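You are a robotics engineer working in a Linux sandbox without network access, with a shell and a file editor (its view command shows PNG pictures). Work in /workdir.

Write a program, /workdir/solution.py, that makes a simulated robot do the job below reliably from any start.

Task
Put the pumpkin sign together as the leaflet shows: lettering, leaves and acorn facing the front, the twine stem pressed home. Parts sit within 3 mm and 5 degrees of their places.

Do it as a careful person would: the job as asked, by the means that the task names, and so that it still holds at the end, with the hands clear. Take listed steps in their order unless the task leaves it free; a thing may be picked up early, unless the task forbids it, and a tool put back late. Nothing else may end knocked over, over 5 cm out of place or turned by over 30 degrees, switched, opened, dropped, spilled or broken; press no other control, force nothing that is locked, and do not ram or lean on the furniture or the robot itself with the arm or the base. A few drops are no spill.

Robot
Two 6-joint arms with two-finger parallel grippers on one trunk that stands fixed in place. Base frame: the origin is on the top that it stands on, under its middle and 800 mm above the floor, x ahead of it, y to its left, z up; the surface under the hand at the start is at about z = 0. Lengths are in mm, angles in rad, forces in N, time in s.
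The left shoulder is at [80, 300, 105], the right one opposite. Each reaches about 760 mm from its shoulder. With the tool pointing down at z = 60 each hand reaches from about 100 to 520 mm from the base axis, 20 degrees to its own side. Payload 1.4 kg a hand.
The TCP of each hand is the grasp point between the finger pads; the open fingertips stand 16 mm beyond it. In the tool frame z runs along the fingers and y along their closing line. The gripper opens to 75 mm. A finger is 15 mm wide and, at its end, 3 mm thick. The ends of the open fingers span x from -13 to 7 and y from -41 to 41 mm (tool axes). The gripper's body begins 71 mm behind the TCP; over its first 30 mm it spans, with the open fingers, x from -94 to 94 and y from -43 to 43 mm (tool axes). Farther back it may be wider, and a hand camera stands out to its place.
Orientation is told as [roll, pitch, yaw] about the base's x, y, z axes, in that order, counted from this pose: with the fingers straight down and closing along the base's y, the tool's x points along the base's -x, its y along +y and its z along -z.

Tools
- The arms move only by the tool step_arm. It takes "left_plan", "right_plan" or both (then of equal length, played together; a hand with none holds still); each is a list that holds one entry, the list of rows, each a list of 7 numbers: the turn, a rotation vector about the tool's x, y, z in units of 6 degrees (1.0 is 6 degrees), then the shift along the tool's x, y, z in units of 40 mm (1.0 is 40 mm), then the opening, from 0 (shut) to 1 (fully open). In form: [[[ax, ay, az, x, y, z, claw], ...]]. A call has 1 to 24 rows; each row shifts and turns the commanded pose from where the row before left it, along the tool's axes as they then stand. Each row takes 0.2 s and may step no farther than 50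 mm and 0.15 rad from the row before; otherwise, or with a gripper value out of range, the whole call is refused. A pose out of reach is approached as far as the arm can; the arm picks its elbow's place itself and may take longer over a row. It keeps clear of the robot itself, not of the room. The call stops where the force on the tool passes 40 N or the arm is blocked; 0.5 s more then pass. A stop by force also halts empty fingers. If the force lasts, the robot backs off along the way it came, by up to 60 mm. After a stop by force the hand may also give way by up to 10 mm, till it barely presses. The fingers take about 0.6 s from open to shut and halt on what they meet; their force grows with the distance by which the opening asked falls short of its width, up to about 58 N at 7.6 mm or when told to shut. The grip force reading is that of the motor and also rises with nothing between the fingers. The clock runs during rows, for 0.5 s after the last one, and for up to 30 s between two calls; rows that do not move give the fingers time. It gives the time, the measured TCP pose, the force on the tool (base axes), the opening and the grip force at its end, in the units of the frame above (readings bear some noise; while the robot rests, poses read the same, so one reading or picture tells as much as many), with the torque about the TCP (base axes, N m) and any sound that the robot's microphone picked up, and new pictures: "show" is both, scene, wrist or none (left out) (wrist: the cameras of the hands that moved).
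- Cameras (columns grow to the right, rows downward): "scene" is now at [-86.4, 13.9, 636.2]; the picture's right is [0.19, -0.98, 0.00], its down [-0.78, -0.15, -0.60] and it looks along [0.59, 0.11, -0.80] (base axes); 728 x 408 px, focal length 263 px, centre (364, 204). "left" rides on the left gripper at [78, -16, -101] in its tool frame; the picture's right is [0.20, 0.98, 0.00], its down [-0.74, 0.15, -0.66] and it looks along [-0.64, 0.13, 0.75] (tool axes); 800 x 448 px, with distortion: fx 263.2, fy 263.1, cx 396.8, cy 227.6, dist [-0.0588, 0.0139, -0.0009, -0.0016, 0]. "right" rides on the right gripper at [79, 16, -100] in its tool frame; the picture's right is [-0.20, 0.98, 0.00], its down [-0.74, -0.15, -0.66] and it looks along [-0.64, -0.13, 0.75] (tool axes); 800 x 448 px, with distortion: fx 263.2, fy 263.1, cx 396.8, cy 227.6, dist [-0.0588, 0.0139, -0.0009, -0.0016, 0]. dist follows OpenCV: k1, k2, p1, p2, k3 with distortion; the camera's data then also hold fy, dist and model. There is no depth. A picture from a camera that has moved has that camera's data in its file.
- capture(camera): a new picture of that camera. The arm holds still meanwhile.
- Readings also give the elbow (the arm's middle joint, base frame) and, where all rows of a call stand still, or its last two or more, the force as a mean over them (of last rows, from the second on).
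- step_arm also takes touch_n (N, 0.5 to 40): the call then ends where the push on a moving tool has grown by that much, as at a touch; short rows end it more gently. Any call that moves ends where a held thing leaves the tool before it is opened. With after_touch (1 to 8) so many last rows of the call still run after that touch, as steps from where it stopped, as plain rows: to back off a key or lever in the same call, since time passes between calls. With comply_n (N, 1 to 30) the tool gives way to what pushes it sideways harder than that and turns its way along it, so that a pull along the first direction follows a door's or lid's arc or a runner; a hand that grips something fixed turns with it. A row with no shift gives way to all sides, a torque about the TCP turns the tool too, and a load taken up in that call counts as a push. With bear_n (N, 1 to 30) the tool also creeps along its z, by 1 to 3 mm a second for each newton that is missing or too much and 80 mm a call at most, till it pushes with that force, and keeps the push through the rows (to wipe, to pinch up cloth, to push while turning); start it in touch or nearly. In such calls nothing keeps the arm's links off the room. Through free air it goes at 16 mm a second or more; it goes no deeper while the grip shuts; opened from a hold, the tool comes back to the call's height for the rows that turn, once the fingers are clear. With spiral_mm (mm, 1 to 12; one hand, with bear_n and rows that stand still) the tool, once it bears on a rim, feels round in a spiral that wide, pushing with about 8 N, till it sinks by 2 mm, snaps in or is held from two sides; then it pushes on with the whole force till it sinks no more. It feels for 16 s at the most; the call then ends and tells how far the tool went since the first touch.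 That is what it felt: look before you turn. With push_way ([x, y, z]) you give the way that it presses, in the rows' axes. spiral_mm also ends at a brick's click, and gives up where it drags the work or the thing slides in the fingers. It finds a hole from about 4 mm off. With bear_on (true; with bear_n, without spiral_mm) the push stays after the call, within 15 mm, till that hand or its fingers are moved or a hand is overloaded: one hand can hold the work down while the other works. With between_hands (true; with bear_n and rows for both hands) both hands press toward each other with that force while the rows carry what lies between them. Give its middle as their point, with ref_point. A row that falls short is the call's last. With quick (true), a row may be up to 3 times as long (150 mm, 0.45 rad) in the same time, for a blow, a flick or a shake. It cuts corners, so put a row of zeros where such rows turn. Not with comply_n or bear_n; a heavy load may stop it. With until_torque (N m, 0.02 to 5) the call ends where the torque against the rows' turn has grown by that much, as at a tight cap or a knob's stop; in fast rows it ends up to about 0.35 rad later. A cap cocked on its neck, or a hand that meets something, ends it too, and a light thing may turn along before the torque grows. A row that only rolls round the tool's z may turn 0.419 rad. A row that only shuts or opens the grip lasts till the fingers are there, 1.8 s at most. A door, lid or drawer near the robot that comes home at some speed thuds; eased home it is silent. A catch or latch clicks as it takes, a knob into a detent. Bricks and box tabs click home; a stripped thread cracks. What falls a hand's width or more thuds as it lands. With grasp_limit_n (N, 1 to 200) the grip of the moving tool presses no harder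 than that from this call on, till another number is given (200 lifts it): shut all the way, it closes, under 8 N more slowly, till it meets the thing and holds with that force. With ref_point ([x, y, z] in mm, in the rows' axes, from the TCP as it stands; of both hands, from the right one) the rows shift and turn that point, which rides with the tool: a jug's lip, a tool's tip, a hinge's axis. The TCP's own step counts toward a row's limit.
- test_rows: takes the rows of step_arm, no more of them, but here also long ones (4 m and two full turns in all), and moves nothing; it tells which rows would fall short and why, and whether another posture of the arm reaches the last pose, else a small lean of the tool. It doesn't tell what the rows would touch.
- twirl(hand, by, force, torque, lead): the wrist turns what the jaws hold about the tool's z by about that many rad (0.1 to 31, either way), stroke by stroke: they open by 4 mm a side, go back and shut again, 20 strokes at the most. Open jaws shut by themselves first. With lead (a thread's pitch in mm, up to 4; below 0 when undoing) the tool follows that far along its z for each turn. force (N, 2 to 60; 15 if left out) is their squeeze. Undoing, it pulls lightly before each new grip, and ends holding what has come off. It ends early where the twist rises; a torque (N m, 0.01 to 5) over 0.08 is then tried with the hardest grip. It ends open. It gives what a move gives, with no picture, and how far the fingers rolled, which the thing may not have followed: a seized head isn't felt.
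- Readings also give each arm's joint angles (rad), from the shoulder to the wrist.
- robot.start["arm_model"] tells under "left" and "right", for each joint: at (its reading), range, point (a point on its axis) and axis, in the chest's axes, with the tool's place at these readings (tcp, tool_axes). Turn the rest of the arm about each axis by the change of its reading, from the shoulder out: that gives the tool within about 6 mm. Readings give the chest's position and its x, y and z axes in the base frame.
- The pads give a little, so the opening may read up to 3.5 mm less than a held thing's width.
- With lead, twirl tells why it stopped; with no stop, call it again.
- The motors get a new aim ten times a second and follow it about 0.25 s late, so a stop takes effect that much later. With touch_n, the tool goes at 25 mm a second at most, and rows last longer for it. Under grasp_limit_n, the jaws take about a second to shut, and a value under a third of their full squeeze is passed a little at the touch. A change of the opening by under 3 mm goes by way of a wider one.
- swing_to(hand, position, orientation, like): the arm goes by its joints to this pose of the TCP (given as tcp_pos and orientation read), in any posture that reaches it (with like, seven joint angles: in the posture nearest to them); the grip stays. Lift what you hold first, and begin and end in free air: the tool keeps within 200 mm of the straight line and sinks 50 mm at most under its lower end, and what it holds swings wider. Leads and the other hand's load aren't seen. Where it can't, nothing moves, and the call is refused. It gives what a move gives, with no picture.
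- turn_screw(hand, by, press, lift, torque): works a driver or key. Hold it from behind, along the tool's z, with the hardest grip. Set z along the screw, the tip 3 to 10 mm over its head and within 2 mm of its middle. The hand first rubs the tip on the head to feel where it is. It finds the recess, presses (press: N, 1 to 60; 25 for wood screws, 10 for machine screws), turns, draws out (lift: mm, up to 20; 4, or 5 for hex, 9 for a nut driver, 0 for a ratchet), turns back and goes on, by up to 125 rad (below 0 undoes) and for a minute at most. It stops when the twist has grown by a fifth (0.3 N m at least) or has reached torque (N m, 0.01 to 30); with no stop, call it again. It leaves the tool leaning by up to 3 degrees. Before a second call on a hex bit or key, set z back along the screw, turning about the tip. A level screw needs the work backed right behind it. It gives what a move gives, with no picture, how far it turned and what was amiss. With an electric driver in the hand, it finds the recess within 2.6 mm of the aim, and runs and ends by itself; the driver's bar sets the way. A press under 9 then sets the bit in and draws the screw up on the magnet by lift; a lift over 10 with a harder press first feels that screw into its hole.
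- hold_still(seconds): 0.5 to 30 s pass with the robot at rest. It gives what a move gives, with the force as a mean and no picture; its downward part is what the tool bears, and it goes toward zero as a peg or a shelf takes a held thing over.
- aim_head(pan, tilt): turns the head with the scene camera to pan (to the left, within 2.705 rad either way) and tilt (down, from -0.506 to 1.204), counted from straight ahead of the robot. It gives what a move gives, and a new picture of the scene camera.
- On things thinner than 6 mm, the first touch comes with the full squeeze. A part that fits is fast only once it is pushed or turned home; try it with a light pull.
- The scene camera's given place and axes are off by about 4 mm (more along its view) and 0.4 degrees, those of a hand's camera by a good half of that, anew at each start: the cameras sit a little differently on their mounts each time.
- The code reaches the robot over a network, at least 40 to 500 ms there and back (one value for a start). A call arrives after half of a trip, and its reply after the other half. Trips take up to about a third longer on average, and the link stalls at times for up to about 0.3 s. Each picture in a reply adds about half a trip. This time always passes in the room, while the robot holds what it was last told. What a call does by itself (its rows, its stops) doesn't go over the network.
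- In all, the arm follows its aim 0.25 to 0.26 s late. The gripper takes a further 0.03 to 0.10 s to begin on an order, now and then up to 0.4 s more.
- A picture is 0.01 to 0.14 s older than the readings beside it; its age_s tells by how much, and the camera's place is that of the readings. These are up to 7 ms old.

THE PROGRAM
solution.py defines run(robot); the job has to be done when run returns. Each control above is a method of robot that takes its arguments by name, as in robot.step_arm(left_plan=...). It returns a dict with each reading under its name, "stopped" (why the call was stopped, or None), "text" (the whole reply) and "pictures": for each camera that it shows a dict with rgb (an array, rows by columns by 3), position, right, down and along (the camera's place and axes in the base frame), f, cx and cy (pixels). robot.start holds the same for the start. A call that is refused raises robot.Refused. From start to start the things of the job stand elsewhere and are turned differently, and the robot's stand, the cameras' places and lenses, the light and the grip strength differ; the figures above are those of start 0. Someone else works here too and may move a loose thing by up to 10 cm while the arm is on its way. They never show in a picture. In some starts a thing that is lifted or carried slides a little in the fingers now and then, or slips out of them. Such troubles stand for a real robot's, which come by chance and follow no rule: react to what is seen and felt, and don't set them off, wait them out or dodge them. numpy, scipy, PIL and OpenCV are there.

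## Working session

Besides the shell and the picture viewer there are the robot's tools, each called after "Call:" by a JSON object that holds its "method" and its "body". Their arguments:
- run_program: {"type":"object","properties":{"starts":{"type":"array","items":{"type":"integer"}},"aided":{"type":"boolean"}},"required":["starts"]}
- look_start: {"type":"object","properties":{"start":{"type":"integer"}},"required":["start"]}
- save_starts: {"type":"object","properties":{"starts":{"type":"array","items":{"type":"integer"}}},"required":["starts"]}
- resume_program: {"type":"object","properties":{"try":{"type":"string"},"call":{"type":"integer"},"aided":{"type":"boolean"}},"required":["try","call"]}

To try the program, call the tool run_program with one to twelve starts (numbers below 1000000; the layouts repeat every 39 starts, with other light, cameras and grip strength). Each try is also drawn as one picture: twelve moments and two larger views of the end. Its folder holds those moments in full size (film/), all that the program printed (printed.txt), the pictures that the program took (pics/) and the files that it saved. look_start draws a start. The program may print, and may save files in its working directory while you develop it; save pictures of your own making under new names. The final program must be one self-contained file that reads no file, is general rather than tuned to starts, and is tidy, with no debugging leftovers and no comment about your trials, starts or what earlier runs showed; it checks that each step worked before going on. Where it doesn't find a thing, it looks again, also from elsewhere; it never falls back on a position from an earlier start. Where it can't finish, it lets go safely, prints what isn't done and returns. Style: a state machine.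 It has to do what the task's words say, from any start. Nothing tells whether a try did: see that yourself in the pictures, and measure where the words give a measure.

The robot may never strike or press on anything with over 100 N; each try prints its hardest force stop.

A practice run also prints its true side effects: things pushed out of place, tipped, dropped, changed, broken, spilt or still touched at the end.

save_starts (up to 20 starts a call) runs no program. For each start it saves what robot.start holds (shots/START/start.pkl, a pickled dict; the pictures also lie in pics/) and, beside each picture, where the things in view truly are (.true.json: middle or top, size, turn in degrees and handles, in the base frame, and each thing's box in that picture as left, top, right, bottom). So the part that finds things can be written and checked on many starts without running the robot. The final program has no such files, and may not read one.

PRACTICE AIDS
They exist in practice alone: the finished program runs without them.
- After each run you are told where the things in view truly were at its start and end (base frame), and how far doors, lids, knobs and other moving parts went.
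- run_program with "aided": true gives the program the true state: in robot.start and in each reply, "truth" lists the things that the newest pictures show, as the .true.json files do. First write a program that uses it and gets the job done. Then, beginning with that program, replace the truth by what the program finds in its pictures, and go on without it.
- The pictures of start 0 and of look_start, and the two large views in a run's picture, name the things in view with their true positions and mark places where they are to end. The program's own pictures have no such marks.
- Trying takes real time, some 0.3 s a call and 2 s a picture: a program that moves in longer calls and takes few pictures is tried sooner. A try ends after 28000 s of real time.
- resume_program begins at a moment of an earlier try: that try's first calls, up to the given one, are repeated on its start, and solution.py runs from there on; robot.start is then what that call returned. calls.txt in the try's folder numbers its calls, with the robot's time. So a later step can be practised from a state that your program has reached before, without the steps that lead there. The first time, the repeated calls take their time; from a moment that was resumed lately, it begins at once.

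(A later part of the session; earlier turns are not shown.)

```bash
cd /workdir && cat src/85*
```

```text
# ---------------------------------------------------------------- handling

class Hands:
    """Picks parts up, passes them over and sets them down."""

    def __init__(self, room, eyes):
        self.room, self.eyes = room, eyes

    def reach(self, arm, T):
        self.room.travel(arm, arm.kinematics.inverse(T))

    def take(self, arm, part, grasp):
        """Closes in on the part, correcting by sight, and shuts the fingers on it."""
        planned, offered = part.pose(), isinstance(part.parent, Arm)
        arm.grip(grasp.opening)
        self.reach(arm, planned @ grasp.pose @ shift(z=-APPROACH))
        for back in (APPROACH - 5, 22, 8)[not offered:]:
            if part in self.eyes.look(arm).missed and not offered and part in self.eyes.look(arm).missed:
                raise Trouble(f"the {part.name} is not where it was")
            if np.linalg.norm(carry(planned, part.shape.middle) - part.middle()) > (40 if offered else 15):
                raise Trouble(f"the {part.name} has moved")
            arm.settle(part.pose() @ grasp.pose @ shift(z=-back), within=1.5, slack=2, tries=3)
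        arm.settle(part.pose() @ grasp.pose, within=1.2, tries=4)
        miss = step_between(part.pose() @ grasp.pose, arm.pose())
        if np.linalg.norm(miss[:3]) > 6:
            raise Trouble(f"the {arm.name} hand does not get to the {part.name}")
        arm.grip(0)
        log("take", arm.name, part.name, "width", arm.width, grasp.width, "miss", miss)
        if not arm.holds(grasp):
            arm.grip(grasp.opening)
            raise Trouble(f"the {arm.name} hand has not caught the {part.name}")

    @staticmethod
    def hold(arm, part, grasp):
        """Notes that the part now rides in this hand."""
        part.restart(inv(grasp.pose), sigmas_about(grasp.pose, (1.5, 1, 1.5), 0.05), arm)
        part.play = sigmas_about(grasp.pose, (2.5, 1, 2.5), (0.08, 0.15, 0.08))
        arm.load, arm.grasp = part, grasp

    @staticmethod
    def let_go(arm):
        """Takes the strain out of the arm and opens the fingers."""
        arm.exert(np.zeros(3), 0)
        arm.slide(arm.pose())
        arm.load = None
        arm.grip(arm.grasp.opening)

    @staticmethod
    def back_off(arm):
        start = arm.pose()
        for back in 12, APPROACH:
            arm.slide(start @ shift(z=-back))

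    def lift(self, arm):
        part, start = arm.load, arm.pose()
        arm.exert(carry(part.local, part.shape.middle), WEIGHTS[part.name])
        for height in np.arange(4, RISE[part.name], 8):
            arm.slide(shift(z=height) @ start)
        arm.settle(shift(z=RISE[part.name] + 2) @ start, within=2.5, slack=9, tries=3)
        log("lifted", (arm.pose() - start)[:3, 3], arm.force, arm.width)

    def grab(self, arm, part, grasp):
        part.flops.append((arm, part.pose() @ grasp.pose))
        self.eyes.stow(self.room.other(arm))
        self.take(arm, part, grasp)
        self.hold(arm, part, grasp)
        part.flops.pop()

    def hand_over(self, giver, grasp, T):
        part, taker = giver.load, self.room.other(giver)
        self.eyes.stow(taker)
        self.reach(giver, T @ inv(part.local))
        giver.settle(T @ inv(part.local), within=3, tries=2)
        self.eyes.look(giver)
        faces = [unit(way * T[:3, 1] + 0.5 * Z - 0.3 * (T @ grasp.pose)[:3, 2]) for way in (1, -1)]
        for sides in sorted(faces, key=lambda face: -face[2]), [-(T @ grasp.pose)[:3, 2]], [Z]:
            distance = 260 if part.name == "board" else 150
            if self.eyes.station(taker, part.middle(), distance, sides, (part,)) and part in self.eyes.look(taker).seen:
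                break
        self.take(taker, part, grasp)
        self.let_go(giver)
        self.hold(taker, part, grasp)
        taker.exert(carry(part.local, part.shape.middle), WEIGHTS[part.name])
        self.back_off(giver)
        self.eyes.look(giver)
        self.eyes.look(taker)

    def set_down(self, arm, T):
        """Puts what the hand holds on the table, at T."""
        part, habit = arm.load, HABITS[arm.load.name]
        self.reach(arm, shift(z=RISE[part.name]) @ T @ inv(part.local))
        self.eyes.look(arm)
        arm.settle(shift(z=7) @ T @ inv(part.local), part.local[:3, 3], 2, tries=3)
        arm.slide(shift(z=-1) @ T @ inv(part.local), pace=0.1)
        arm.exert(arm.effort[0], -0.5)
        arm.slide(shift(z=-3) @ T @ inv(part.local), pace=0.1)
        log("set down", step_between(T, part.pose()), arm.force)
        self.let_go(arm)
        T = nearest_stance(T, part.pose(), habit.anchor)
        part.restart(T, habit.looseness(T, 4, 0.06))
        part.play = habit.looseness(T, 6, 0.12)
        self.back_off(arm)
        self.eyes.look(arm)

    def twist(self, arm, T):
        """Turns a held trimming in the hole that it stands in, until it stands as T does."""
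        part, start = arm.load, arm.load.pose()
        turn = wrap(yaw_of(T) - yaw_of(start))
        for angle in np.linspace(0, turn, int(abs(turn) / 0.2) + 2)[1:]:
            arm.slide(shift(z=1) @ start @ turned(2, angle) @ inv(part.local))
        self.let_go(arm)
        habit = HABITS[part.name]
        T = nearest_stance(T, part.pose(), (0, 0, 0))
        part.restart(T, habit.looseness(T, 2, 0.1))
        part.play = habit.looseness(T, 6, 0.12)
        self.back_off(arm)
        self.eyes.look(arm)

    def disengage(self, arm):
        """Brings a hand clear of what it was at, and lets go of the idea of a load that has slipped out."""
        part, arm.bound_for = arm.load, ()
        if part and not arm.holds(arm.grasp):
            part.fix_to(None, part.play)
            part.known, arm.load = False, None
        arm.exert(arm.effort[0], WEIGHTS[part.name] if arm.load else 0)
        if not arm.load and arm.width > arm.opening + 1.5:
            arm.grip(min(arm.width + 16, FULL_OPENING))
        here, gap = arm.pose(), self.room.gap(arm, arm.joints())
        ways = [here @ shift(z=-APPROACH), shift(z=30) @ here, shift(z=15) @ here]
        for T in ways[bool(arm.load):] if gap < ROOMY or part else ():
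            q = arm.kinematics.inverse(T)
            if arm.kinematics.slack(q) > 0.02 and self.room.gap(arm, q) > min(gap - 2, ROOMY):
                arm.slide(blend(here, T, 3)[0])
                arm.slide(T)
                break


class Fitting:
    """Puts a held part's peg or tab into its host, where it rests at seat. The other hand watches."""

    def __init__(self, hands, arm, host, seat):
        self.hands, self.eyes, self.arm, self.host, self.seat = hands, hands.eyes, arm, host, seat
        self.part, self.watcher = arm.load, hands.room.other(arm)
        self.is_board = self.part.name == "board"
        self.depth, self.tip = (TAB, np.zeros(3)) if self.is_board else (PEG, -PEG * Z)
        self.drift, arm.heard = np.zeros(2), ""

    def tool(self, height, aside=(0, 0)):
        """The tool's pose that has the part so high above its seat."""
        return self.host.pose() @ shift(*aside, height) @ self.seat @ inv(self.part.local)

    def offset(self):
        """Where the tip is, counted from where it is to end."""
        return carry(self.part.seen_from(self.host)[0], self.tip) - carry(self.seat, self.tip)

    def watch(self):
        """Looks through both hands' cameras. Gives the things that either has seen."""
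        seen = {*self.eyes.look(self.watcher).seen, *self.eyes.look(self.arm).seen}
        log("   at", self.offset(), np.degrees(step_between(self.seat, self.part.seen_from(self.host)[0])[3:]), self.arm.force)
        return seen

    def post_watcher(self):
        """Finds the watcher a place from which it sees both the part and the host."""
        arm, side = self.arm, self.watcher.side
        arm.bound_for = arm.kinematics.inverse(np.array([self.tool(0), self.tool(0) @ shift(z=-APPROACH)]))
        mouth = carry(self.host.pose() @ self.seat, self.tip + (self.depth + 12) * Z)
        sides = [(1, 0, 0.7), (1, 0.7 * side, 0.8), (-1, 0, 0.5), (-0.6, side, 0.7)]
        for first in range(len(sides)):
            if not self.eyes.station(self.watcher, mouth, 200 if self.is_board else 135, sides[first:], (self.host, self.part)):
                break
            log("watcher", self.eyes.hands[self.watcher].pose()[:3, 3] - mouth)
            if {self.part, self.host} <= set(self.eyes.look(self.watcher).seen):
                break
        arm.bound_for = ()

    def approach(self):
        self.eyes.stow(self.watcher)
        self.eyes.look()
        above = self.tool(self.depth + 22)
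        self.hands.reach(self.arm, above)
        self.arm.settle(above, within=3, slack=5, tries=2)
        self.post_watcher()
        if self.is_board:
            self.eyes.look()
        if self.part not in self.watch():
            raise Trouble(f"the {self.part.name} is not to be seen in the hand")
        if np.linalg.norm(self.offset()[:2]) > 25:
            raise Trouble(f"the {self.host.name} has moved")
        self.arm.settle(self.tool(self.depth + 11), carry(self.part.local, self.tip), 1.5, 3, 3)
        self.watch()

    def enter(self, aside):
        """Lines up just over the mouth and comes down lightly; on the rim it circles. Tells whether it is in."""
        arm = self.arm
        for _ in range(3):
            arm.settle(self.tool(self.depth + 2.5, aside), carry(self.part.local, self.tip), 0.6, 2.5)
            self.watch()
            if np.linalg.norm(self.offset()[:2] - aside) < 0.8:
                break
        bias = self.drift
        for step, sunk in enumerate([-0.5, 2, 4.5] + [7] * 11):
            circling = max(min(step - 3, 1.5), 0) * np.array([math.cos(2.2 * step), math.sin(2.2 * step)])
            arm.slide(self.tool(self.depth - sunk, aside + bias + circling))
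            error = aside - self.offset()[:2]
            log("  down", sunk, self.offset(), bias, arm.force)
            if step == 1:
                self.drift = np.clip(0.5 * self.drift + 0.5 * (bias + error), -2, 2)
            if self.offset()[2] < self.depth - 4.5:
                break
            bias = np.clip(bias + 0.4 * error, -4, 4)
        self.touched()
        return self.inside()

    def inside(self):
        return self.offset()[2] < self.depth - 3.5 and np.linalg.norm(self.offset()[:2]) < 5

    def touched(self):
        """Looks afresh, since contact may have shifted the part in the fingers."""
        self.arm.shake(1, 0.002)
        self.part.loosen(self.part.play / 9)
        self.watch()

    def insert(self):
        self.approach()
        for aside in np.array([(0, 0), (0, 0), (0, 0), (0, 0.8), (0, -0.8), (1, 0), (-1, 0), (0, 1.6), (0, -1.6)]):
            if self.enter(aside):
                break
        else:
            raise Trouble(f"the {self.part.name} does not go in")
        for height in np.arange(min(self.offset()[2], self.depth - 5) - 3, 2, -3):
            self.arm.slide(self.tool(height))
            log("  in", height, self.offset(), self.arm.force)

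    def press(self):
        """Squares the part up and pushes it ever harder until it is home; the stem snaps in there."""
        arm, part = self.arm, self.part
        self.touched()
        arm.slide(self.tool(2))
        for force in (3, 6, 10, 15) if part.name == "stem" else (3, 6, 9):
            arm.exert(carry(part.local, self.tip), -force)
            arm.slide(self.tool(0))
            log("  push", force, self.offset(), arm.force)
            self.touched()
            if self.offset()[2] < 1 and (part.name != "stem" or (arm.heard and force > 3)):
                break

    def release(self):
        """Lets go of the part in its hole and looks at how it sits."""
        arm, part = self.arm, self.part
        self.hands.let_go(arm)
        pivot = frame(p=self.tip + self.depth / 2 * Z)
        part.play = sigmas_about(pivot, (1, 1, 3), (0.04, 0.04, 0.02 if self.is_board else 0.2))
        part.restart(self.seat, part.play / 4, self.host)
        self.hands.back_off(arm)
        self.watch()
```

```bash
cd /workdir && cat src/90*
```

```text
# ---------------------------------------------------------------- the job

SHAPES = {"tray": TRAY, "foot": FOOT, "rest": REST, "board": BOARD, "leaf spray": LEAF_SPRAY,
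          "acorn spray": ACORN_SPRAY, "stem": STEM, "leaflet": LEAFLET}
ORDER = "foot", "board", "stem", "acorn spray", "leaf spray"
FACING_FRONT = -math.pi / 2
MOST_TROUBLES = 8


class Job:
    """The state machine. Each state does one step and returns the next state."""

    def __init__(self, robot):
        belief = Belief()
        self.arms = [Arm(robot, belief, name) for name in ("left", "right")]
        self.things = {name: Thing(belief, name, shape) for name, shape in SHAPES.items()}
        self.room = Room(self.arms, self.things, np.random.default_rng(0))
        self.eyes = Eyes(robot, belief, self.room)
        self.hands = Hands(self.room, self.eyes)
        self.parts = [self.things[name] for name in ORDER]
        self.foot, self.board = self.parts[:2]
        self.site, self.part, self.stopover, self.fitting, self.reviewed = None, None, None, None, False
        self.detours, self.adjustments = Counter(), Counter()

    def run(self, first=None):
        state, troubles = first or self.wake, 0
        while state:
            checkpoint(self, state)
            try:
                state = state()
            except Trouble as trouble:
                print(trouble)
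                log("TROUBLE", trouble)
                troubles += 1
                state = self.recover if troubles < MOST_TROUBLES else self.give_up if troubles < MOST_TROUBLES + 3 else None
        left = [part.name for part in self.parts if not self.in_place(part)]
        print("Not in place: " + ", ".join(left) if left else "The sign is put together.")

    # ------------------------------------------------------------ where the parts belong

    def host(self, part):
        return self.foot if part is self.board else self.board

    def seats(self, part):
        """The part's poses on its host that are right."""
        if part is self.board:
            return [shift(z=FOOT_TOP - TAB)]
        turns = np.arange(12) * math.pi / 6 if part.name == "stem" else [0]
        return [shift(*HOLES[part.name]) @ turned(2, turn) for turn in turns]

    def planner(self, part):
        """Plans for the part's way to the sign, as that stands or is going to stand."""
        if part is self.foot:
            return Planner(self.room, part, [self.site, self.site @ turned(2, math.pi)])
        host, scene = self.host(part), {}
        if not self.in_place(self.foot):
            scene[self.foot] = self.site
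        if host is self.board and host.parent is not self.foot:
            scene[self.board] = self.site @ shift(z=FOOT_TOP - TAB)
        return Planner(self.room, part, [scene.get(host, host.pose()) @ seat for seat in self.seats(part)], scene)

    def ease(self, part):
        """The merit of bringing the part to the site; for a trimming, of its last step alone."""
        planner = self.planner(part)
        if part.name in TRIMMINGS:
            return max(0, *(merits.max() for merits in planner.placeable.values()))
        return (planner.best_pick(part.pose()) or [-1])[0]

    def in_place(self, part):
        if not part.known or isinstance(part.parent, Arm) or self.site is None:
            return False
        if part is self.foot:
            T = inv(self.site) @ part.pose()
            return self.board.parent is part or (np.linalg.norm(T[:2, 3]) < 14 and abs(T[1, 0]) < 0.12)
        if part.parent is not self.host(part):
            return False
        T = inv(self.seats(part)[0]) @ part.local
        turn = angle_between(T[:3, 2], Z) if part.name == "stem" else np.linalg.norm(rotvec(T[:3, :3]))
        log("   misfit", part.name, T[:3, 3], math.degrees(turn))
        return np.linalg.norm(T[:3, 3]) < 2.3 and turn < math.radians(4)

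    def due(self):
        """The first part in the leaflet's order that still needs work, or None."""
        return next((part for part in self.parts if not self.in_place(part) and self.adjustments[part] < 3), None)

    def in_the_way(self, part):
        """Whether a trimming lies on the site, or the sign there would put it out of reach."""
        if part.parent or self.board.parent is self.foot or self.detours[part] >= 3:
            return False
        gap = box_gaps(carry(part.pose(), part.shape.dots), self.site @ FOOT.boxes, FOOT.halves).min()
        return gap < 12 or (gap < 160 and not self.planner(part).best_pick(part.pose(), 1.2))

    def locate(self, part):
        """Makes sure where the part is; the board may stand in either slot."""
        if part.known and self.eyes.confirm(part):
            return
        hint, part.known = part.middle(), False
        for host in (self.things["rest"], self.foot) if part is self.board else ():
            part.play = sigmas((1, 0.5, 0.5), (0.04, 0.01, 0.01))
            part.restart(self.seats(part)[0] if host is self.foot else shift(z=REST_TOP - TAB), part.play, host)
            part.known = True
            if self.eyes.confirm(part):
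                return
            part.known = False
        if part.name not in TRIMMINGS or not self.eyes.inspect(part, hint * (1, 1, 0) + 20 * Z):
            self.eyes.find([part], [hint])

    # ------------------------------------------------------------ the states

    def wake(self):
        self.eyes.aim_head()
        for arm in self.arms:
            arm.follow(arm.way_up() + [STOWED * (arm.side, 1, 1, 1, 1, 1)])
            self.eyes.look(arm).check_fingers()
            arm.grip(0)
        return self.survey

    def survey(self):
        self.eyes.find([self.things[name] for name in ("foot", "tray", "rest", "leaflet")])
        self.locate(self.board)
        self.eyes.find([self.things[name] for name in TRIMMINGS])
        return self.lay_out

    def lay_out(self):
        """Picks a roomy site between the arms to which they can bring every part."""
        x, y = grid(np.arange(130, 400, 10), np.arange(-50, 151, 10))
        sites = upright(x, y, 0, 0 * x + FACING_FRONT)
        fixed, loose = (self.room.elbow_room(carry(sites, FOOT.dots), ignore) for ignore in (self.parts, [self.foot]))
        merits = np.minimum(fixed, 25) / 12 + np.clip(loose, 0, 25) / 80 - np.abs(x - 240) / 320 - np.abs(y) / 130
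        tried = {}
        for k in best_first(merits):
            if len(tried) > 11 or merits[k] < max(tried.values(), default=NEVER):
                break
            if all(math.hypot(x[k] - x[j], y[k] - y[j]) > 35 for j in tried):
                self.site = sites[k]
                tried[k] = merits[k] - sum(max(2 - self.ease(part), 0) for part in self.parts)
                log("   site", x[k], y[k], merits[k], tried[k])
        self.site = sites[max(tried, key=tried.get)]
        log("site", self.site[:3, 3])
        return self.choose

    def choose(self):
        """Takes the parts in the leaflet's order, once nothing lies in the way."""
        if self.site is None:
            return self.survey if self.eyes.head else self.wake
        if any(arm.load for arm in self.arms):
            return self.deliver
        for part in self.parts:
            if not part.known:
                self.locate(part)
        if self.foot.pose()[0, 1] < 0 and self.board.parent is not self.foot:
            self.foot.reverse()
        self.part = next((part for part in self.parts[2:] if self.in_the_way(part)), None)
        if self.part:
            return self.move_aside
        self.part = self.due()
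        if self.part is None:
            return self.finish if self.reviewed else self.review
        self.reviewed = False
        return self.adjust if self.part is not self.foot and self.part.parent is self.host(self.part) else self.fetch

    def grab(self, arm, grasp):
        if self.eyes.last_hand is not arm:
            self.eyes.visit(self.part.middle(), 220, FROM_ABOVE, (self.part, self.part.parent), [arm])
        self.hands.grab(arm, self.part, grasp)

    def fetch(self):
        part = self.part
        self.locate(part)
        pick = self.planner(part).best_pick(part.pose())
        log("pick", pick and (pick[0], pick[1].name, pick[2].width))
        if part.name in TRIMMINGS and self.detours[part] < 3 and (pick is None or pick[0] < 1.5 - 0.5 * self.detours[part]):
            return self.move_aside
        if pick is None:
            raise Trouble(f"there is no way to pick up the {part.name}")
        self.grab(*pick[1:])
        self.hands.lift(pick[1])
        self.eyes.look(pick[1])
        return self.deliver

    def move_aside(self):
        """Turns a trimming in its hole or lays it elsewhere, so that it can be had; or else its neighbour."""
        part = self.part
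        self.detours[part] += 1
        self.locate(part)
        T, planner = part.pose(), self.planner(part)
        stands = T[2, 2] > 0.98 and T[2, 3] > PEG
        places = T @ turned(2, np.outer((0.5, 0.9, 1.2, 1.5), (1, -1)).ravel()) if stands else self.room.parkings(part, [T], self.site)
        pick = None if self.in_the_way(part) else planner.best_pick(T)
        detour = planner.detour(places, pick[0] + 0.3 if pick else 0.6)
        log("detour", detour and (detour[0].name, detour[1].width, detour[2][:3, 3]))
        if detour is None:
            near = [other for other in self.parts[2:] if other is not part and other.parent is None
                    and np.linalg.norm(other.middle() - part.middle()) < 110 and self.detours[other] < 3]
            self.part = near[0] if near else part
            return self.move_aside if near else self.choose
        arm, grasp, place = detour
        self.grab(arm, grasp)
        if stands:
            self.hands.twist(arm, place)
            return self.choose
        self.hands.lift(arm)
        self.stopover = place
        return self.deliver

    def deliver(self):
        """Takes the held part one step on: to its place, to the other hand or to a stopover."""
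        part, arm = self.part, self.part.parent
        stopover, self.stopover = self.stopover, None
        if stopover is not None or part is not self.due():
            self.put_away(arm) if stopover is None else self.hands.set_down(arm, stopover)
            return self.choose
        planner, held = self.planner(part), arm.grasp._replace(pose=inv(part.local))
        merits = np.maximum(planner.placing(arm, [held]), planner.placing(arm, [arm.grasp]) - 1)[:, 0]
        log("deliver", merits.max())
        for _, grasp, T in planner.meetings(arm, held, max(0.9, merits.max() + HANDOVER)) if part is not self.foot else ():
            if self.room.route(arm, arm.kinematics.inverse(T @ held.pose)):
                self.hands.hand_over(arm, grasp, T)
                return self.deliver
        if merits.max() == NEVER:
            self.put_away(arm)
            raise Trouble(f"the {part.name} cannot be put in place as it is held")
        if part is self.foot:
            self.hands.set_down(arm, planner.goals[merits.argmax()])
            return self.choose
        self.fitting = Fitting(self.hands, arm, self.host(part), self.seats(part)[merits.argmax()])
        return self.insert

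    def insert(self):
        self.fitting.insert()
        return self.press

    def press(self):
        self.fitting.press()
        return self.release

    def release(self):
        fitting, self.fitting = self.fitting, None
        fitting.release()
        return self.choose

    def put_away(self, arm):
        """Frees the hand: the board goes back to its rest, another part to an open place on the table."""
        part = arm.load
        if part is self.board:
            fitting = Fitting(self.hands, arm, self.things["rest"], shift(z=REST_TOP - TAB))
            fitting.insert()
            fitting.press()
            return fitting.release()
        places = self.room.parkings(part, HABITS[part.name].stances, self.site)
        places = places[arm.kinematics.slack(arm.kinematics.inverse(places @ inv(part.local))) > 0.15][:60]
        merits = Planner(self.room, part, [part.pose()]).merits
        ratings = [merits(arm, T, [arm.grasp])[0] for T in places]
        if max(ratings, default=NEVER) == NEVER:
            raise Trouble(f"there is no place to lay the {part.name}")
        self.hands.set_down(arm, places[np.argmax(ratings)])

    def adjust(self):
        """Takes hold again of a part that is in its hole but does not sit right, and presses it home."""
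        part = self.part
        self.locate(part)
        if self.in_place(part) or part.parent is not self.host(part):
            return self.choose
        self.adjustments[part] += 1
        planner = Planner(self.room, part, [part.pose()])
        seat = min(self.seats(part), key=lambda seat: abs(wrap(yaw_of(seat) - yaw_of(part.local))))
        for hand, k in ranked(planner.picking(part.pose())[:, :len(planner.holds)])[:1]:
            self.grab(self.arms[hand], planner.holds[k])
            self.fitting = Fitting(self.hands, self.arms[hand], self.host(part), seat)
            self.fitting.post_watcher()
            return self.press
        raise Trouble(f"there is no way to take hold of the {part.name} again")

    def review(self):
        """Looks the finished sign over."""
        for part in self.parts[1:]:
            part.loosen(part.play / 4)
            self.locate(part)
        self.reviewed = True
        return self.choose

    def recover(self):
        """Frees the hands; a part that is in its hole stays there."""
        fitting, self.fitting = self.fitting, None
        if fitting and fitting.arm.holds(fitting.arm.grasp) and fitting.inside():
            fitting.release()
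        for arm in self.arms:
            self.hands.disengage(arm)
        return self.choose

    def give_up(self):
        self.recover()
        for arm in self.arms:
            if arm.load:
                self.put_away(arm)
        return self.finish

    def finish(self):
        for arm in self.arms:
            self.eyes.stow(arm)


def run(robot):
    Job(robot).run()
```

```bash
cd /workdir && cat src/30* src/40* | cut -c1-220
```

```text
# ---------------------------------------------------------------- the kit and the gripper

GREY, TAN, TWINE, BLUE, CREAM, PAPER, BROWN, PLAIN, DARK = range(9)
PEG = 18.0
TAB = 20.0
FOOT_TOP, REST_TOP, TRAY_TOP = 32.0, 27.0, 25.0
STEM_TOP = 46.0
HOLES = {"stem": (0.0, 0.0, 152.0), "acorn spray": (-46.0, 0.0, 160.0), "leaf spray": (46.0, 0.0, 160.0)}
LEAFLET_LEAN = 0.535
TRIMMINGS = "leaf spray", "acorn spray", "stem"
WEIGHTS = {"foot": 9.5, "board": 2.5, "stem": 0.2, "acorn spray": 0.1, "leaf spray": 0.1}


class Shape(Mesh):
    """A mesh with boxes (lowest and highest corner) that stand in for it as an obstacle."""

    def __init__(self, boxes, *lofts):
        super().__init__(*lofts)
        low, high = np.array(boxes, float).transpose(1, 0, 2)
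        self.boxes, self.halves = frame(p=(low + high) / 2), (high - low) / 2
        share = np.linspace(0, 1, 12)[:, None, None]
        dots = (self.ends[:, 0] * share + self.ends[:, 1] * (1 - share)).reshape(-1, 3)
        dots = dots[np.argsort(-np.linalg.norm(dots - self.middle, axis=1))]
        self.dots = dots[np.unique(np.floor(dots * 4 / self.radius), axis=0, return_index=True)[1]]


def block(material, length, width, radius, height):
    box = (-length / 2, -width / 2, 0), (length / 2, width / 2, height)
    return Shape([box], (material, slab(length, width, radius, height)))


def foot_shape():
    rings = slab(169.7, 77.7, 5.4, FOOT_TOP)[:-1]
    rings += [rounded(82, 19.1, 0, FOOT_TOP), rounded(82, 19.1, 0, 10), rounded(0, 0, 0, 10)]
    walls = [((-85, -39, 0), (85, -9.5, FOOT_TOP)), ((-85, 9.5, 0), (85, 39, FOOT_TOP)), ((-41, -10, 0), (41, 10, 10)),
             ((-85, -10, 0), (-41, 10, FOOT_TOP)), ((41, -10, 0), (85, 10, FOOT_TOP))]
    return Shape(walls, (GREY, rings))


def board_shape():
    """The pumpkin, lettered towards -y, with its origin under the tab."""
    half = np.array([(40, 0), (40, TAB), (69.5, TAB), (81.2, 28.7), (91, 42.2), (97.6, 56.2), (101.7, 71.3),
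                     (103.2, 87.4), (102.2, 101.7), (99, 116.3), (93.3, 130.2), (84.6, 143.5), (72.9, 154.3),
                     (62, 160), (28.7, 160), (22.8, 157.3), (14.9, 152)])
    x, z = np.r_[half, half[::-1] * [-1, 1]].T
    back, front = np.c_[x, 0 * x + 9, z], np.c_[x, 0 * x - 9, z]
    boxes = [((-62, -9, TAB), (62, 9, 160)), ((-88, -9, TAB), (88, 9, 150)), ((-103, -9, 35), (103, 9, 130))]
    holes = [(PLAIN, lathe([(3.57, 0.1), (0, 0.1)], place, 12)) for place in HOLES.values()]
    return Shape(boxes, (BROWN, capped(back, front)), *holes)


def peg():
    return PLAIN, lathe([(0, -PEG), (2, -PEG), (3, 1 - PEG), (3, 0)], sides=12)


def stem_shape():
    """The twine stem, with its origin where the peg begins."""
    body = lathe([(0, 0), (11.6, 0), (8.65, STEM_TOP), (0, STEM_TOP)])
    return Shape([((-11, -11, 0), (11, 11, STEM_TOP))], (TWINE, body), peg())


def spray_shape(material, side):
    """Three maple leaves that fan out to one side of a collar; the cream ones bear an acorn."""
    half = np.array([(0, -3, 39.1), (4.7, -2, 31.3), (7, -1.4, 25.7), (12.2, -2.2, 26.6), (8.7, -0.4, 9.6),
                     (23, -3.1, 18.1), (21.7, -3, 10.1), (28.2, -4.6, 11.6), (20.6, -2.2, 0.2),
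                     (23.4, -3.1, -2.5), (12.8, -0.7, -8.1), (15.2, -1.5, -13.3), (0, 0.5, -11.8)])
    rim = np.r_[half, half[-2:0:-1] * [-1, 1, 1]] @ spin(0, -0.026).T
    lofts = [peg(), (TWINE, lathe([(0, 0), (7.55, 0), (7.55, 14), (0, 14)], sides=14))]
    for angle, scale, stalk, depth in (0.087, 1, 18.1, -1.3), (0.505, 0.96, 18.4, 0.95), (0.939, 0.924, 19, 3.45):
        leaf = (np.array([0 * rim, rim * scale]) + (0, depth, stalk)) @ spin(1, angle).T
        lofts.append((material, (leaf + (0, 0, 14)) * (side, 1, 1)))
    boxes = [((-2.7, -2.7, -PEG), (2.7, 2.7, 0)), ((-6.8, -6.8, 0), (6.8, 6.8, 14)),
             ((9.5 * side - 34.5, -6, 18), (9.5 * side + 34.5, 4, 68)), ((26 * side - 13, 0, 8), (26 * side + 13, 3, 18))]
    if material == CREAM:
        nut = [(0, 13.7), (4, 17.2), (7.9, 21.4), (9.3, 31.4), (10.5, 33.8), (9.4, 39.5), (0, 39.6)]
        lofts.append((PLAIN, lathe(nut, (-2.8, -12.1, 0), 12)))
        boxes.append(((-12, -22, 16), (7, 0, 39)))
    return Shape(boxes, *lofts)


def leaflet_shape():
    """The leaflet's sheet in its own plane, with the stand behind it."""
    rim = np.array([(-210, 0, 0), (210, 0, 0), (210, 0, 303), (-210, 0, 303)], float)
    return Shape([((-210, 0, -30), (210, 166, 303))], (PAPER, [0 * rim + rim.mean(0), rim]))


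def finger_shape(side):
    """One finger in the tool's axes, with its pad at y = 0."""
    cuts = [(-62, -97, 2.3, 25), (-54, -97, 2, 24.7), (-30, -45, 2, 14.4), (-11.6, -25.3, 0, 7.2),
            (0, -17.5, 0, 5.1), (12, -7, 0, 3), (15.5, -3.5, 0, 2.4)]
    rings = np.array([[(7.3, inner, z), (7.3, outer, z), (back, min(outer, inner + 12), z), (back, inner, z)]
                      for z, back, inner, outer in cuts])
    return Mesh((DARK, capped(*rings[:, ::side] * (1, side, 1))))


def finger_pair(width):
    return Mesh(*((DARK, np.array(FINGERS[side].lofts[0][1]) + side * width / 2 * Y) for side in FINGERS))


FOOT, BOARD, STEM, LEAFLET = foot_shape(), board_shape(), stem_shape(), leaflet_shape()
ACORN_SPRAY, LEAF_SPRAY = spray_shape(CREAM, -1), spray_shape(BLUE, 1)
REST, TRAY = block(TAN, 220, 120, 7.5, REST_TOP), block(TAN, 170, 190, 7.6, TRAY_TOP)
LADEN_REST = Mesh(*REST.lofts, (BROWN, np.array(BOARD.lofts[0][1]) + (REST_TOP - TAB) * Z))
FINGERS = {side: finger_shape(side) for side in (1, -1)}
PALM = Mesh((DARK, np.array(slab(110, 92, 0, 38)) + (-45, 0, -90)))

HAND_MIDDLE, HAND_WEIGHT = (-25, 0, -125), 12.0

# Balls (x, y, z, radius) that cover a finger, and the rest of the hand.
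FINGER_BALLS = np.array([(5, 1.3, 13.5, 2.3), (-2, 1.3, 13.5, 2.3), (4, 2, 6, 3), (-9, 2, 6, 3), (4, 3, -3, 4),
                         (-16, 3, -3, 4), (2, 4, -14, 6), (-23, 4, -14, 6), (0, 7, -28, 9), (-18, 7, -28, 9),
                         (-36, 7, -28, 9), (-3, 13, -50, 14), (-30, 13, -50, 14), (-58, 11, -48, 14),
                         (-86, 12, -56, 14)])
HAND_BALLS = np.array([(x, y, -74, 21) for x in (-10, -45, -82) for y in (-27, 0, 27)]
                      + [(-44, 0, -105, 36), (-44, 0, -135, 36), (10, 0, -108, 14), (45, 0, -108, 18)], float)


class Habit(NamedTuple):
    """How a thing shows from afar (colour, its middle and size) and the ways that it may lie on a surface."""
    mesh: Mesh
    material: int
    anchor: tuple
    size: float
    stances: np.ndarray
    rise: float = 0.3
    tilt: float = 0.002

    def looseness(self, T, slide, turn):
        """The covariance of a pose T that is free to slide and turn on the table."""
        level = frame(T[:3, :3].T, self.anchor)
        rise, tilt = (min(self.rise, 0.5), min(self.tilt, 0.04)) if T[2, 2] > 0.99 else (self.rise, self.tilt)
        return sigmas_about(level, (slide, slide, rise), (tilt, tilt, turn))


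def all_round(poses, yaws=np.arange(12) * math.pi / 6):
    return np.array([turned(2, yaw) @ T for T in poses for yaw in yaws])


def tumbled(shape, count=40):
    """The shape resting on the table in all manner of tilts."""
    k = np.arange(count) + 0.5
    poses = turned(0, np.arccos(1 - 2 * k / count)) @ turned(2, k * 2.39996)
    return [shift(z=-carry(T, shape.points)[:, 2].min()) @ T for T in poses]


def resting(up, height):
    """The pose in which a thing's own direction up points upwards."""
    return shift(z=height) @ frame(rot(unit(np.cross(up, Z)) * angle_between(up, Z)))


def spray_stances(shape, *usual):
    fine = np.arange(24) * math.pi / 12
    return np.r_[all_round(tumbled(shape)), all_round([np.eye(4), *usual], fine)]


HALF_TURN = np.arange(9) * math.pi / 9
HABITS = {
    "leaflet": Habit(LEAFLET, PAPER, (0, 0, 150), 300,
                     all_round([shift(z=3) @ turned(0, -LEAFLET_LEAN)], (-1.8, -1.57, -1.3)), 4, 0.015),
    "tray": Habit(TRAY, TAN, (0, 0, 20), 150, all_round([np.eye(4)], HALF_TURN - math.pi)),
    "rest": Habit(LADEN_REST, TAN, (0, -25, 20), 130, all_round([np.eye(4)], HALF_TURN - math.pi)),
    "foot": Habit(FOOT, GREY, (0, 0, 25), 100, all_round([np.eye(4)], HALF_TURN - math.pi)),
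    "board": Habit(BOARD, BROWN, (0, 0, 90), 150,
                   all_round([shift(z=14) @ turned(0, side * math.pi / 2) for side in (1, -1)]), 10, 0.12),
    "stem": Habit(STEM, TWINE, (0, 0, 22), 30, np.r_[
        all_round([shift(z=11.6) @ turned(0, 1.635)]), [np.eye(4), shift(z=PEG), shift(z=STEM_TOP) @ turned(0, math.pi)]],
        2, 0.05),
    "acorn spray": Habit(ACORN_SPRAY, CREAM, (-9, 0, 42), 50, spray_stances(
        ACORN_SPRAY, resting((-0.64, 0.71, 0.3), 9), resting((0.34, 0.85, 0.41), 11), resting((0, -1, -0.16), 9.7)),
        5, 0.2),
    "leaf spray": Habit(LEAF_SPRAY, BLUE, (9, 0, 42), 50, spray_stances(LEAF_SPRAY), 5, 0.2),
}


# ---------------------------------------------------------------- what is known, and how well

def sigmas(shifts, turns):
    """The covariance of a step with these deviations (one number, or one for each axis)."""
    return np.diag(np.r_[shifts * np.ones(3), turns * np.ones(3)] ** 2)


def sigmas_about(pivot, shifts, turns):
    """The same for a step along and about the axes of pivot, a pose in the body's frame."""
    return adjoint(pivot) @ sigmas(shifts, turns) @ adjoint(pivot).T


class Belief:
    """A Kalman filter over joint offsets, camera mounts and the things' poses, six unknowns each."""

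    def __init__(self):
        self.cov = np.zeros((0, 0))
        self.owners = []

    def reserve(self, cov, correct):
        """Adds six unknowns; correct(step) applies what is learnt about them."""
        self.cov = block_diag(self.cov, cov)
        self.owners.append(correct)
        return slice(len(self.cov) - 6, len(self.cov))

    def rows(self, slot=slice(0, 0)):
        H = np.zeros((6, len(self.cov)))
        H[:, slot] = np.eye(6)[:, :slot.stop - slot.start]
        return H

    def spread(self, H):
        return H @ self.cov @ H.T

    def redefine(self, slot, H, noise):
        """The unknowns in slot become H times all the unknowns, plus noise."""
        F = np.eye(len(self.cov))
        F[slot] = H
        self.cov = F @ self.cov @ F.T
        self.cov[slot, slot] += noise

    def learn(self, H, information, pull):
        """Takes in a measurement of H times the unknowns; pull is information times its value."""
        shared = self.cov @ H.T
        gain = shared @ np.linalg.inv(np.eye(6) + information @ H @ shared)
        for correct, step in zip(self.owners, (gain @ pull).reshape(-1, 6)):
            correct(step)
        self.cov = self.cov - gain @ information @ shared.T
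        self.cov = (self.cov + self.cov.T) / 2


class Body:
    """Something with an uncertain pose, fixed to a parent or, without one, to the table."""

    def __init__(self, belief, parent, local, cov):
        self.belief, self.parent, self.local = belief, parent, local
        self.slot = belief.reserve(cov, self.correct)

    def correct(self, step):
        self.local = self.local @ nudge(step)

    def pose(self):
        return self.parent.pose() @ self.local if self.parent else self.local

    def sway(self):
        """How the pose, in its own axes, depends on the unknowns."""
        own = self.belief.rows(self.slot)
        return own + adjoint(inv(self.local)) @ self.parent.sway() if self.parent else own

    def seen_from(self, other):
        """The pose relative to another body, and how it depends on the unknowns."""
        if other is None:
            return self.pose(), self.sway()
        T = inv(other.pose()) @ self.pose()
        return T, self.sway() - adjoint(inv(T)) @ other.sway()

    def fix_to(self, parent, cov):
        """From now on it rides with parent; cov is how much it may have moved in the change."""
        self.local, H = self.seen_from(parent)
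        self.parent = parent
        self.belief.redefine(self.slot, H, cov)

    def loosen(self, cov):
        self.fix_to(self.parent, cov)

    def restart(self, T, cov, host=None):
        """Forgets the past: it stands at T, in the frame of its host if it has one."""
        self.parent, self.local = host, T
        self.belief.redefine(self.slot, self.belief.rows(), cov)

    def assume(self, T, cov, host=None):
        """Takes in that it stands at T, in the host's frame if there is one."""
        now, H = self.seen_from(host)
        information = np.linalg.inv(cov)
        self.belief.learn(H, information, information @ step_between(now, T))


class Thing(Body):
    """A thing of the job. Its play is how far it may shift unseen where it now is."""

    def __init__(self, belief, name, shape):
        super().__init__(belief, None, np.eye(4), sigmas(1, 0.01))
        self.name, self.shape, self.known, self.play = name, shape, False, sigmas(1, 0.01)
        self.flops = []

    def reverse(self):
        """Swaps the names of the two ends of a thing that looks the same either way round."""
        self.local = self.local @ turned(2, math.pi)
        self.belief.redefine(self.slot, adjoint(turned(2, math.pi)) @ self.belief.rows(self.slot), 0)

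    def middle(self):
        return carry(self.pose(), self.shape.middle)
```

```bash
cd /workdir && ls runs | tail -12; d=$(ls -d runs/018*49*); ls $d | head -30; grep -v "^ *[0-9]* *[0-9]* *look\|settle" $d/log.txt | tail -50 | cut -c1-200
```

```text
017_start59
017_start60
017_start64
017_start67
018_start49
018_start61
018_start66
018_start75
018_start76
018_start93
018_start97
018_start99
calls.txt
ck0_wake.bin
ck108_choose.bin
ck108_fetch.bin
ck133_deliver.bin
ck133_insert.bin
ck138_recover.bin
ck139_recover.bin
ck140_recover.bin
ck141_recover.bin
ck142_recover.bin
ck143_recover.bin
ck144_recover.bin
ck145_give_up.bin
ck146_give_up.bin
ck147_give_up.bin
ck77_choose.bin
ck77_fetch.bin
ck77_lay_out.bin
ck95_deliver.bin
ck9_survey.bin
film
film.png
log.txt
looks.pkl
pics
printed.txt
solution.py
  77 243    site 150 0 2.11 2.0
  77 243 site [150.   0.   0.]
  77 243 STATE choose None
  77 243 STATE fetch foot
  80 249 pick (np.float64(3.0), 'left', 29.5)
  90 262 take left foot width 29.3 29.5 miss [ 0.73  0.44  0.55  0.    0.   -0.  ]
  93 265 lifted [-0.59  1.16 16.  ] [  0.4  -0.8 -11.6] 29.3
  95 266 STATE deliver foot
  95 266 deliver 3.0
 102 276 set down [ 1.81  0.73  0.96  0.   -0.01  0.01] [-1.5 -1.4  4.7]
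 108 282 STATE choose foot
 108 282 STATE fetch board
 112 291 pick (np.float64(1.885931409741632), 'left', 18)
 127 309 take left board width 17.8 18 miss [ 0.37 -0.43  0.23 -0.   -0.   -0.  ]
 131 313 lifted [-0.5   0.21 26.9 ] [-2.9 -0.8 -4.3] 17.8
 133 314 STATE deliver board
 133 314 deliver 3.0
 133 314 STATE insert board
 138 328 !! None None True
 138 328 TROUBLE the right arm was stopped: out of reach
 138 328 STATE recover board
 139 329 !! None None True
 139 329 TROUBLE the left arm was stopped: out of reach
 139 329 STATE recover board
 140 330 !! None None True
 140 330 TROUBLE the left arm was stopped: out of reach
 140 330 STATE recover board
 141 331 !! None None True
 141 331 TROUBLE the left arm was stopped: out of reach
 141 331 STATE recover board
 142 332 !! None None True
 142 332 TROUBLE the left arm was stopped: out of reach
 142 332 STATE recover board
 143 332 !! None None True
 143 332 TROUBLE the left arm was stopped: out of reach
 143 332 STATE recover board
 144 333 !! None None True
 144 333 TROUBLE the left arm was stopped: out of reach
 144 333 STATE recover board
 145 334 !! None None True
 145 334 TROUBLE the left arm was stopped: out of reach
 145 334 STATE give_up board
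 146 335 !! None None True
 146 335 TROUBLE the left arm was stopped: out of reach
 146 335 STATE give_up board
 147 336 !! None None True
 147 336 TROUBLE the left arm was stopped: out of reach
 147 336 STATE give_up board
 148 337 !! None None True
 148 337 TROUBLE the left arm was stopped: out of reach
```

```bash
cd /workdir && cat dev/calls.py dev/replay.py dev/show.py dev/ed.py | cut -c1-260
```

```text
exec(open('/workdir/dev/replay.py').read())
start,L,calls=looks(sys.argv[1]); a,b=int(sys.argv[2]),int(sys.argv[3])
aim={h:read_T(start,h) for h in('left','right')}
for n,name,k,r in calls:
    for h in aim:
        if h+'_plan' in k:
            for row in k[h+'_plan'][0]: aim[h]=aim[h]@nudge(np.r_[np.array(row[3:6])*40,np.array(row[:3])*math.radians(6)])
            if a<=n<=b:
                T=read_T(r,h); print(n,h[0],len(k[h+'_plan'][0]),'t%.1f'%r['t'],'pos',T[:3,3].round(1),'lag',(T-aim[h])[:3,3].round(1),np.degrees(T[:3,:3]@step_between(aim[h],T)[3:]).round(1),'F',r[h+'_wrist_force'],'w',r[h+'_width'],r['stopped'] or '')
exec(open('/workdir/dev/common.py').read())
import re
def log(*a): os.environ.get("V") and print(*a)
def checkpoint(*a): pass
class Fake:
    Refused=Exception
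    def __init__(s,start): s.start=start
_C={}
def looks(run):
    d=glob.glob('/workdir/runs/%s*'%run); assert len(d)==1,d
    if d[0] not in _C:
        _C.clear(); s,L,c=pickle.load(open(d[0]+'/looks.pkl','rb'))
        if s is None: s=pickle.load(open(sorted(glob.glob('/workdir/runs/*_start%s/looks.pkl'%re.search(r'start(\d+)',d[0])[1]),key=lambda f:(pickle.load(open(f,'rb'))[0] is None,f))[0],'rb'))[0]
        _C[d[0]]=s,L,c
    return _C[d[0]]
def restore(run,n,state=None):
    start,L,calls=looks(run); s=L[n]; job=Job(Fake(start)); B=job.eyes.belief
    pic=dict(s['pic'],rgb=cv2.imdecode(s['jpg'],1)); st=L[state] if state is not None else s
    while len(B.cov)<len(s['cov']): job.eyes.head=Camera(B,'scene',pic if s['cam']=='scene' else start['pictures']['scene'])
    B.cov=s['cov'].astype(float); B.cov+=np.eye(len(B.cov))*1e-9
    for a,(an,of,sn,w) in zip(job.arms,s['arms']): a.angles,a.offsets,a.stance,a.width=an,of,sn,w
    by={a.name:a for a in job.arms}|job.things
    for k,(kn,p,loc,play) in st['things'].items():
        t=job.things[k]; t.known,t.parent,t.local,t.play=kn,by.get(p),loc,play
        if isinstance(t.parent,Arm): t.parent.load=t
    cam=job.eyes.head if s['cam']=='scene' else job.eyes.hands[by[s['cam']]]
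    cam.local=s['camlocal']; view=View(cam,pic,job.room); cam.wood=s['wood']; cam.note_wood=lambda x:None; view=View(cam,pic,job.room)
    return job,view,pic['rgb']
import io,zlib
def ck(run,call):
    f=glob.glob('/workdir/runs/%s*/ck%d_*.bin'%(run,call))[0]
    u=pickle.Unpickler(io.BytesIO(zlib.decompress(open(f,'rb').read()))); u.persistent_load=lambda k:None if k=='robot' else globals()[k]
    return u.load()[0]
exec(open('/workdir/dev/replay.py').read())
run=sys.argv[1]; ims=[]
for a in sys.argv[2:]:
    n,*rest=a.split(':'); job,view,rgb=restore(run,int(n))
    if rest:
        t=[t for k,t in job.things.items() if k.startswith(rest[0])][0]; z=float(rest[1]) if len(rest)>1 else 3
        im=draw(view,rgb,job.things.values(),z,carry(t.pose(),t.shape.middle*(t.name!='stem')*(len(rest)<3)),(800,448))
    else: im=cv2.resize(draw(view,rgb,job.things.values(),2),(800,448),interpolation=cv2.INTER_AREA)
    cv2.putText(im,a,(5,20),0,.6,(255,255,0),2); ims.append(im)
save(grid_(ims,2))
def sub(f,a,b,n=1):
    import glob
    f=glob.glob('/workdir/src/%s*'%f)[0] if f[0].isdigit() else f
    s=open(f).read(); assert s.count(a)>=1,(f,a); assert n==0 or s.count(a)==1,('many',f,a); open(f,'w').write(s.replace(a,b))
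```

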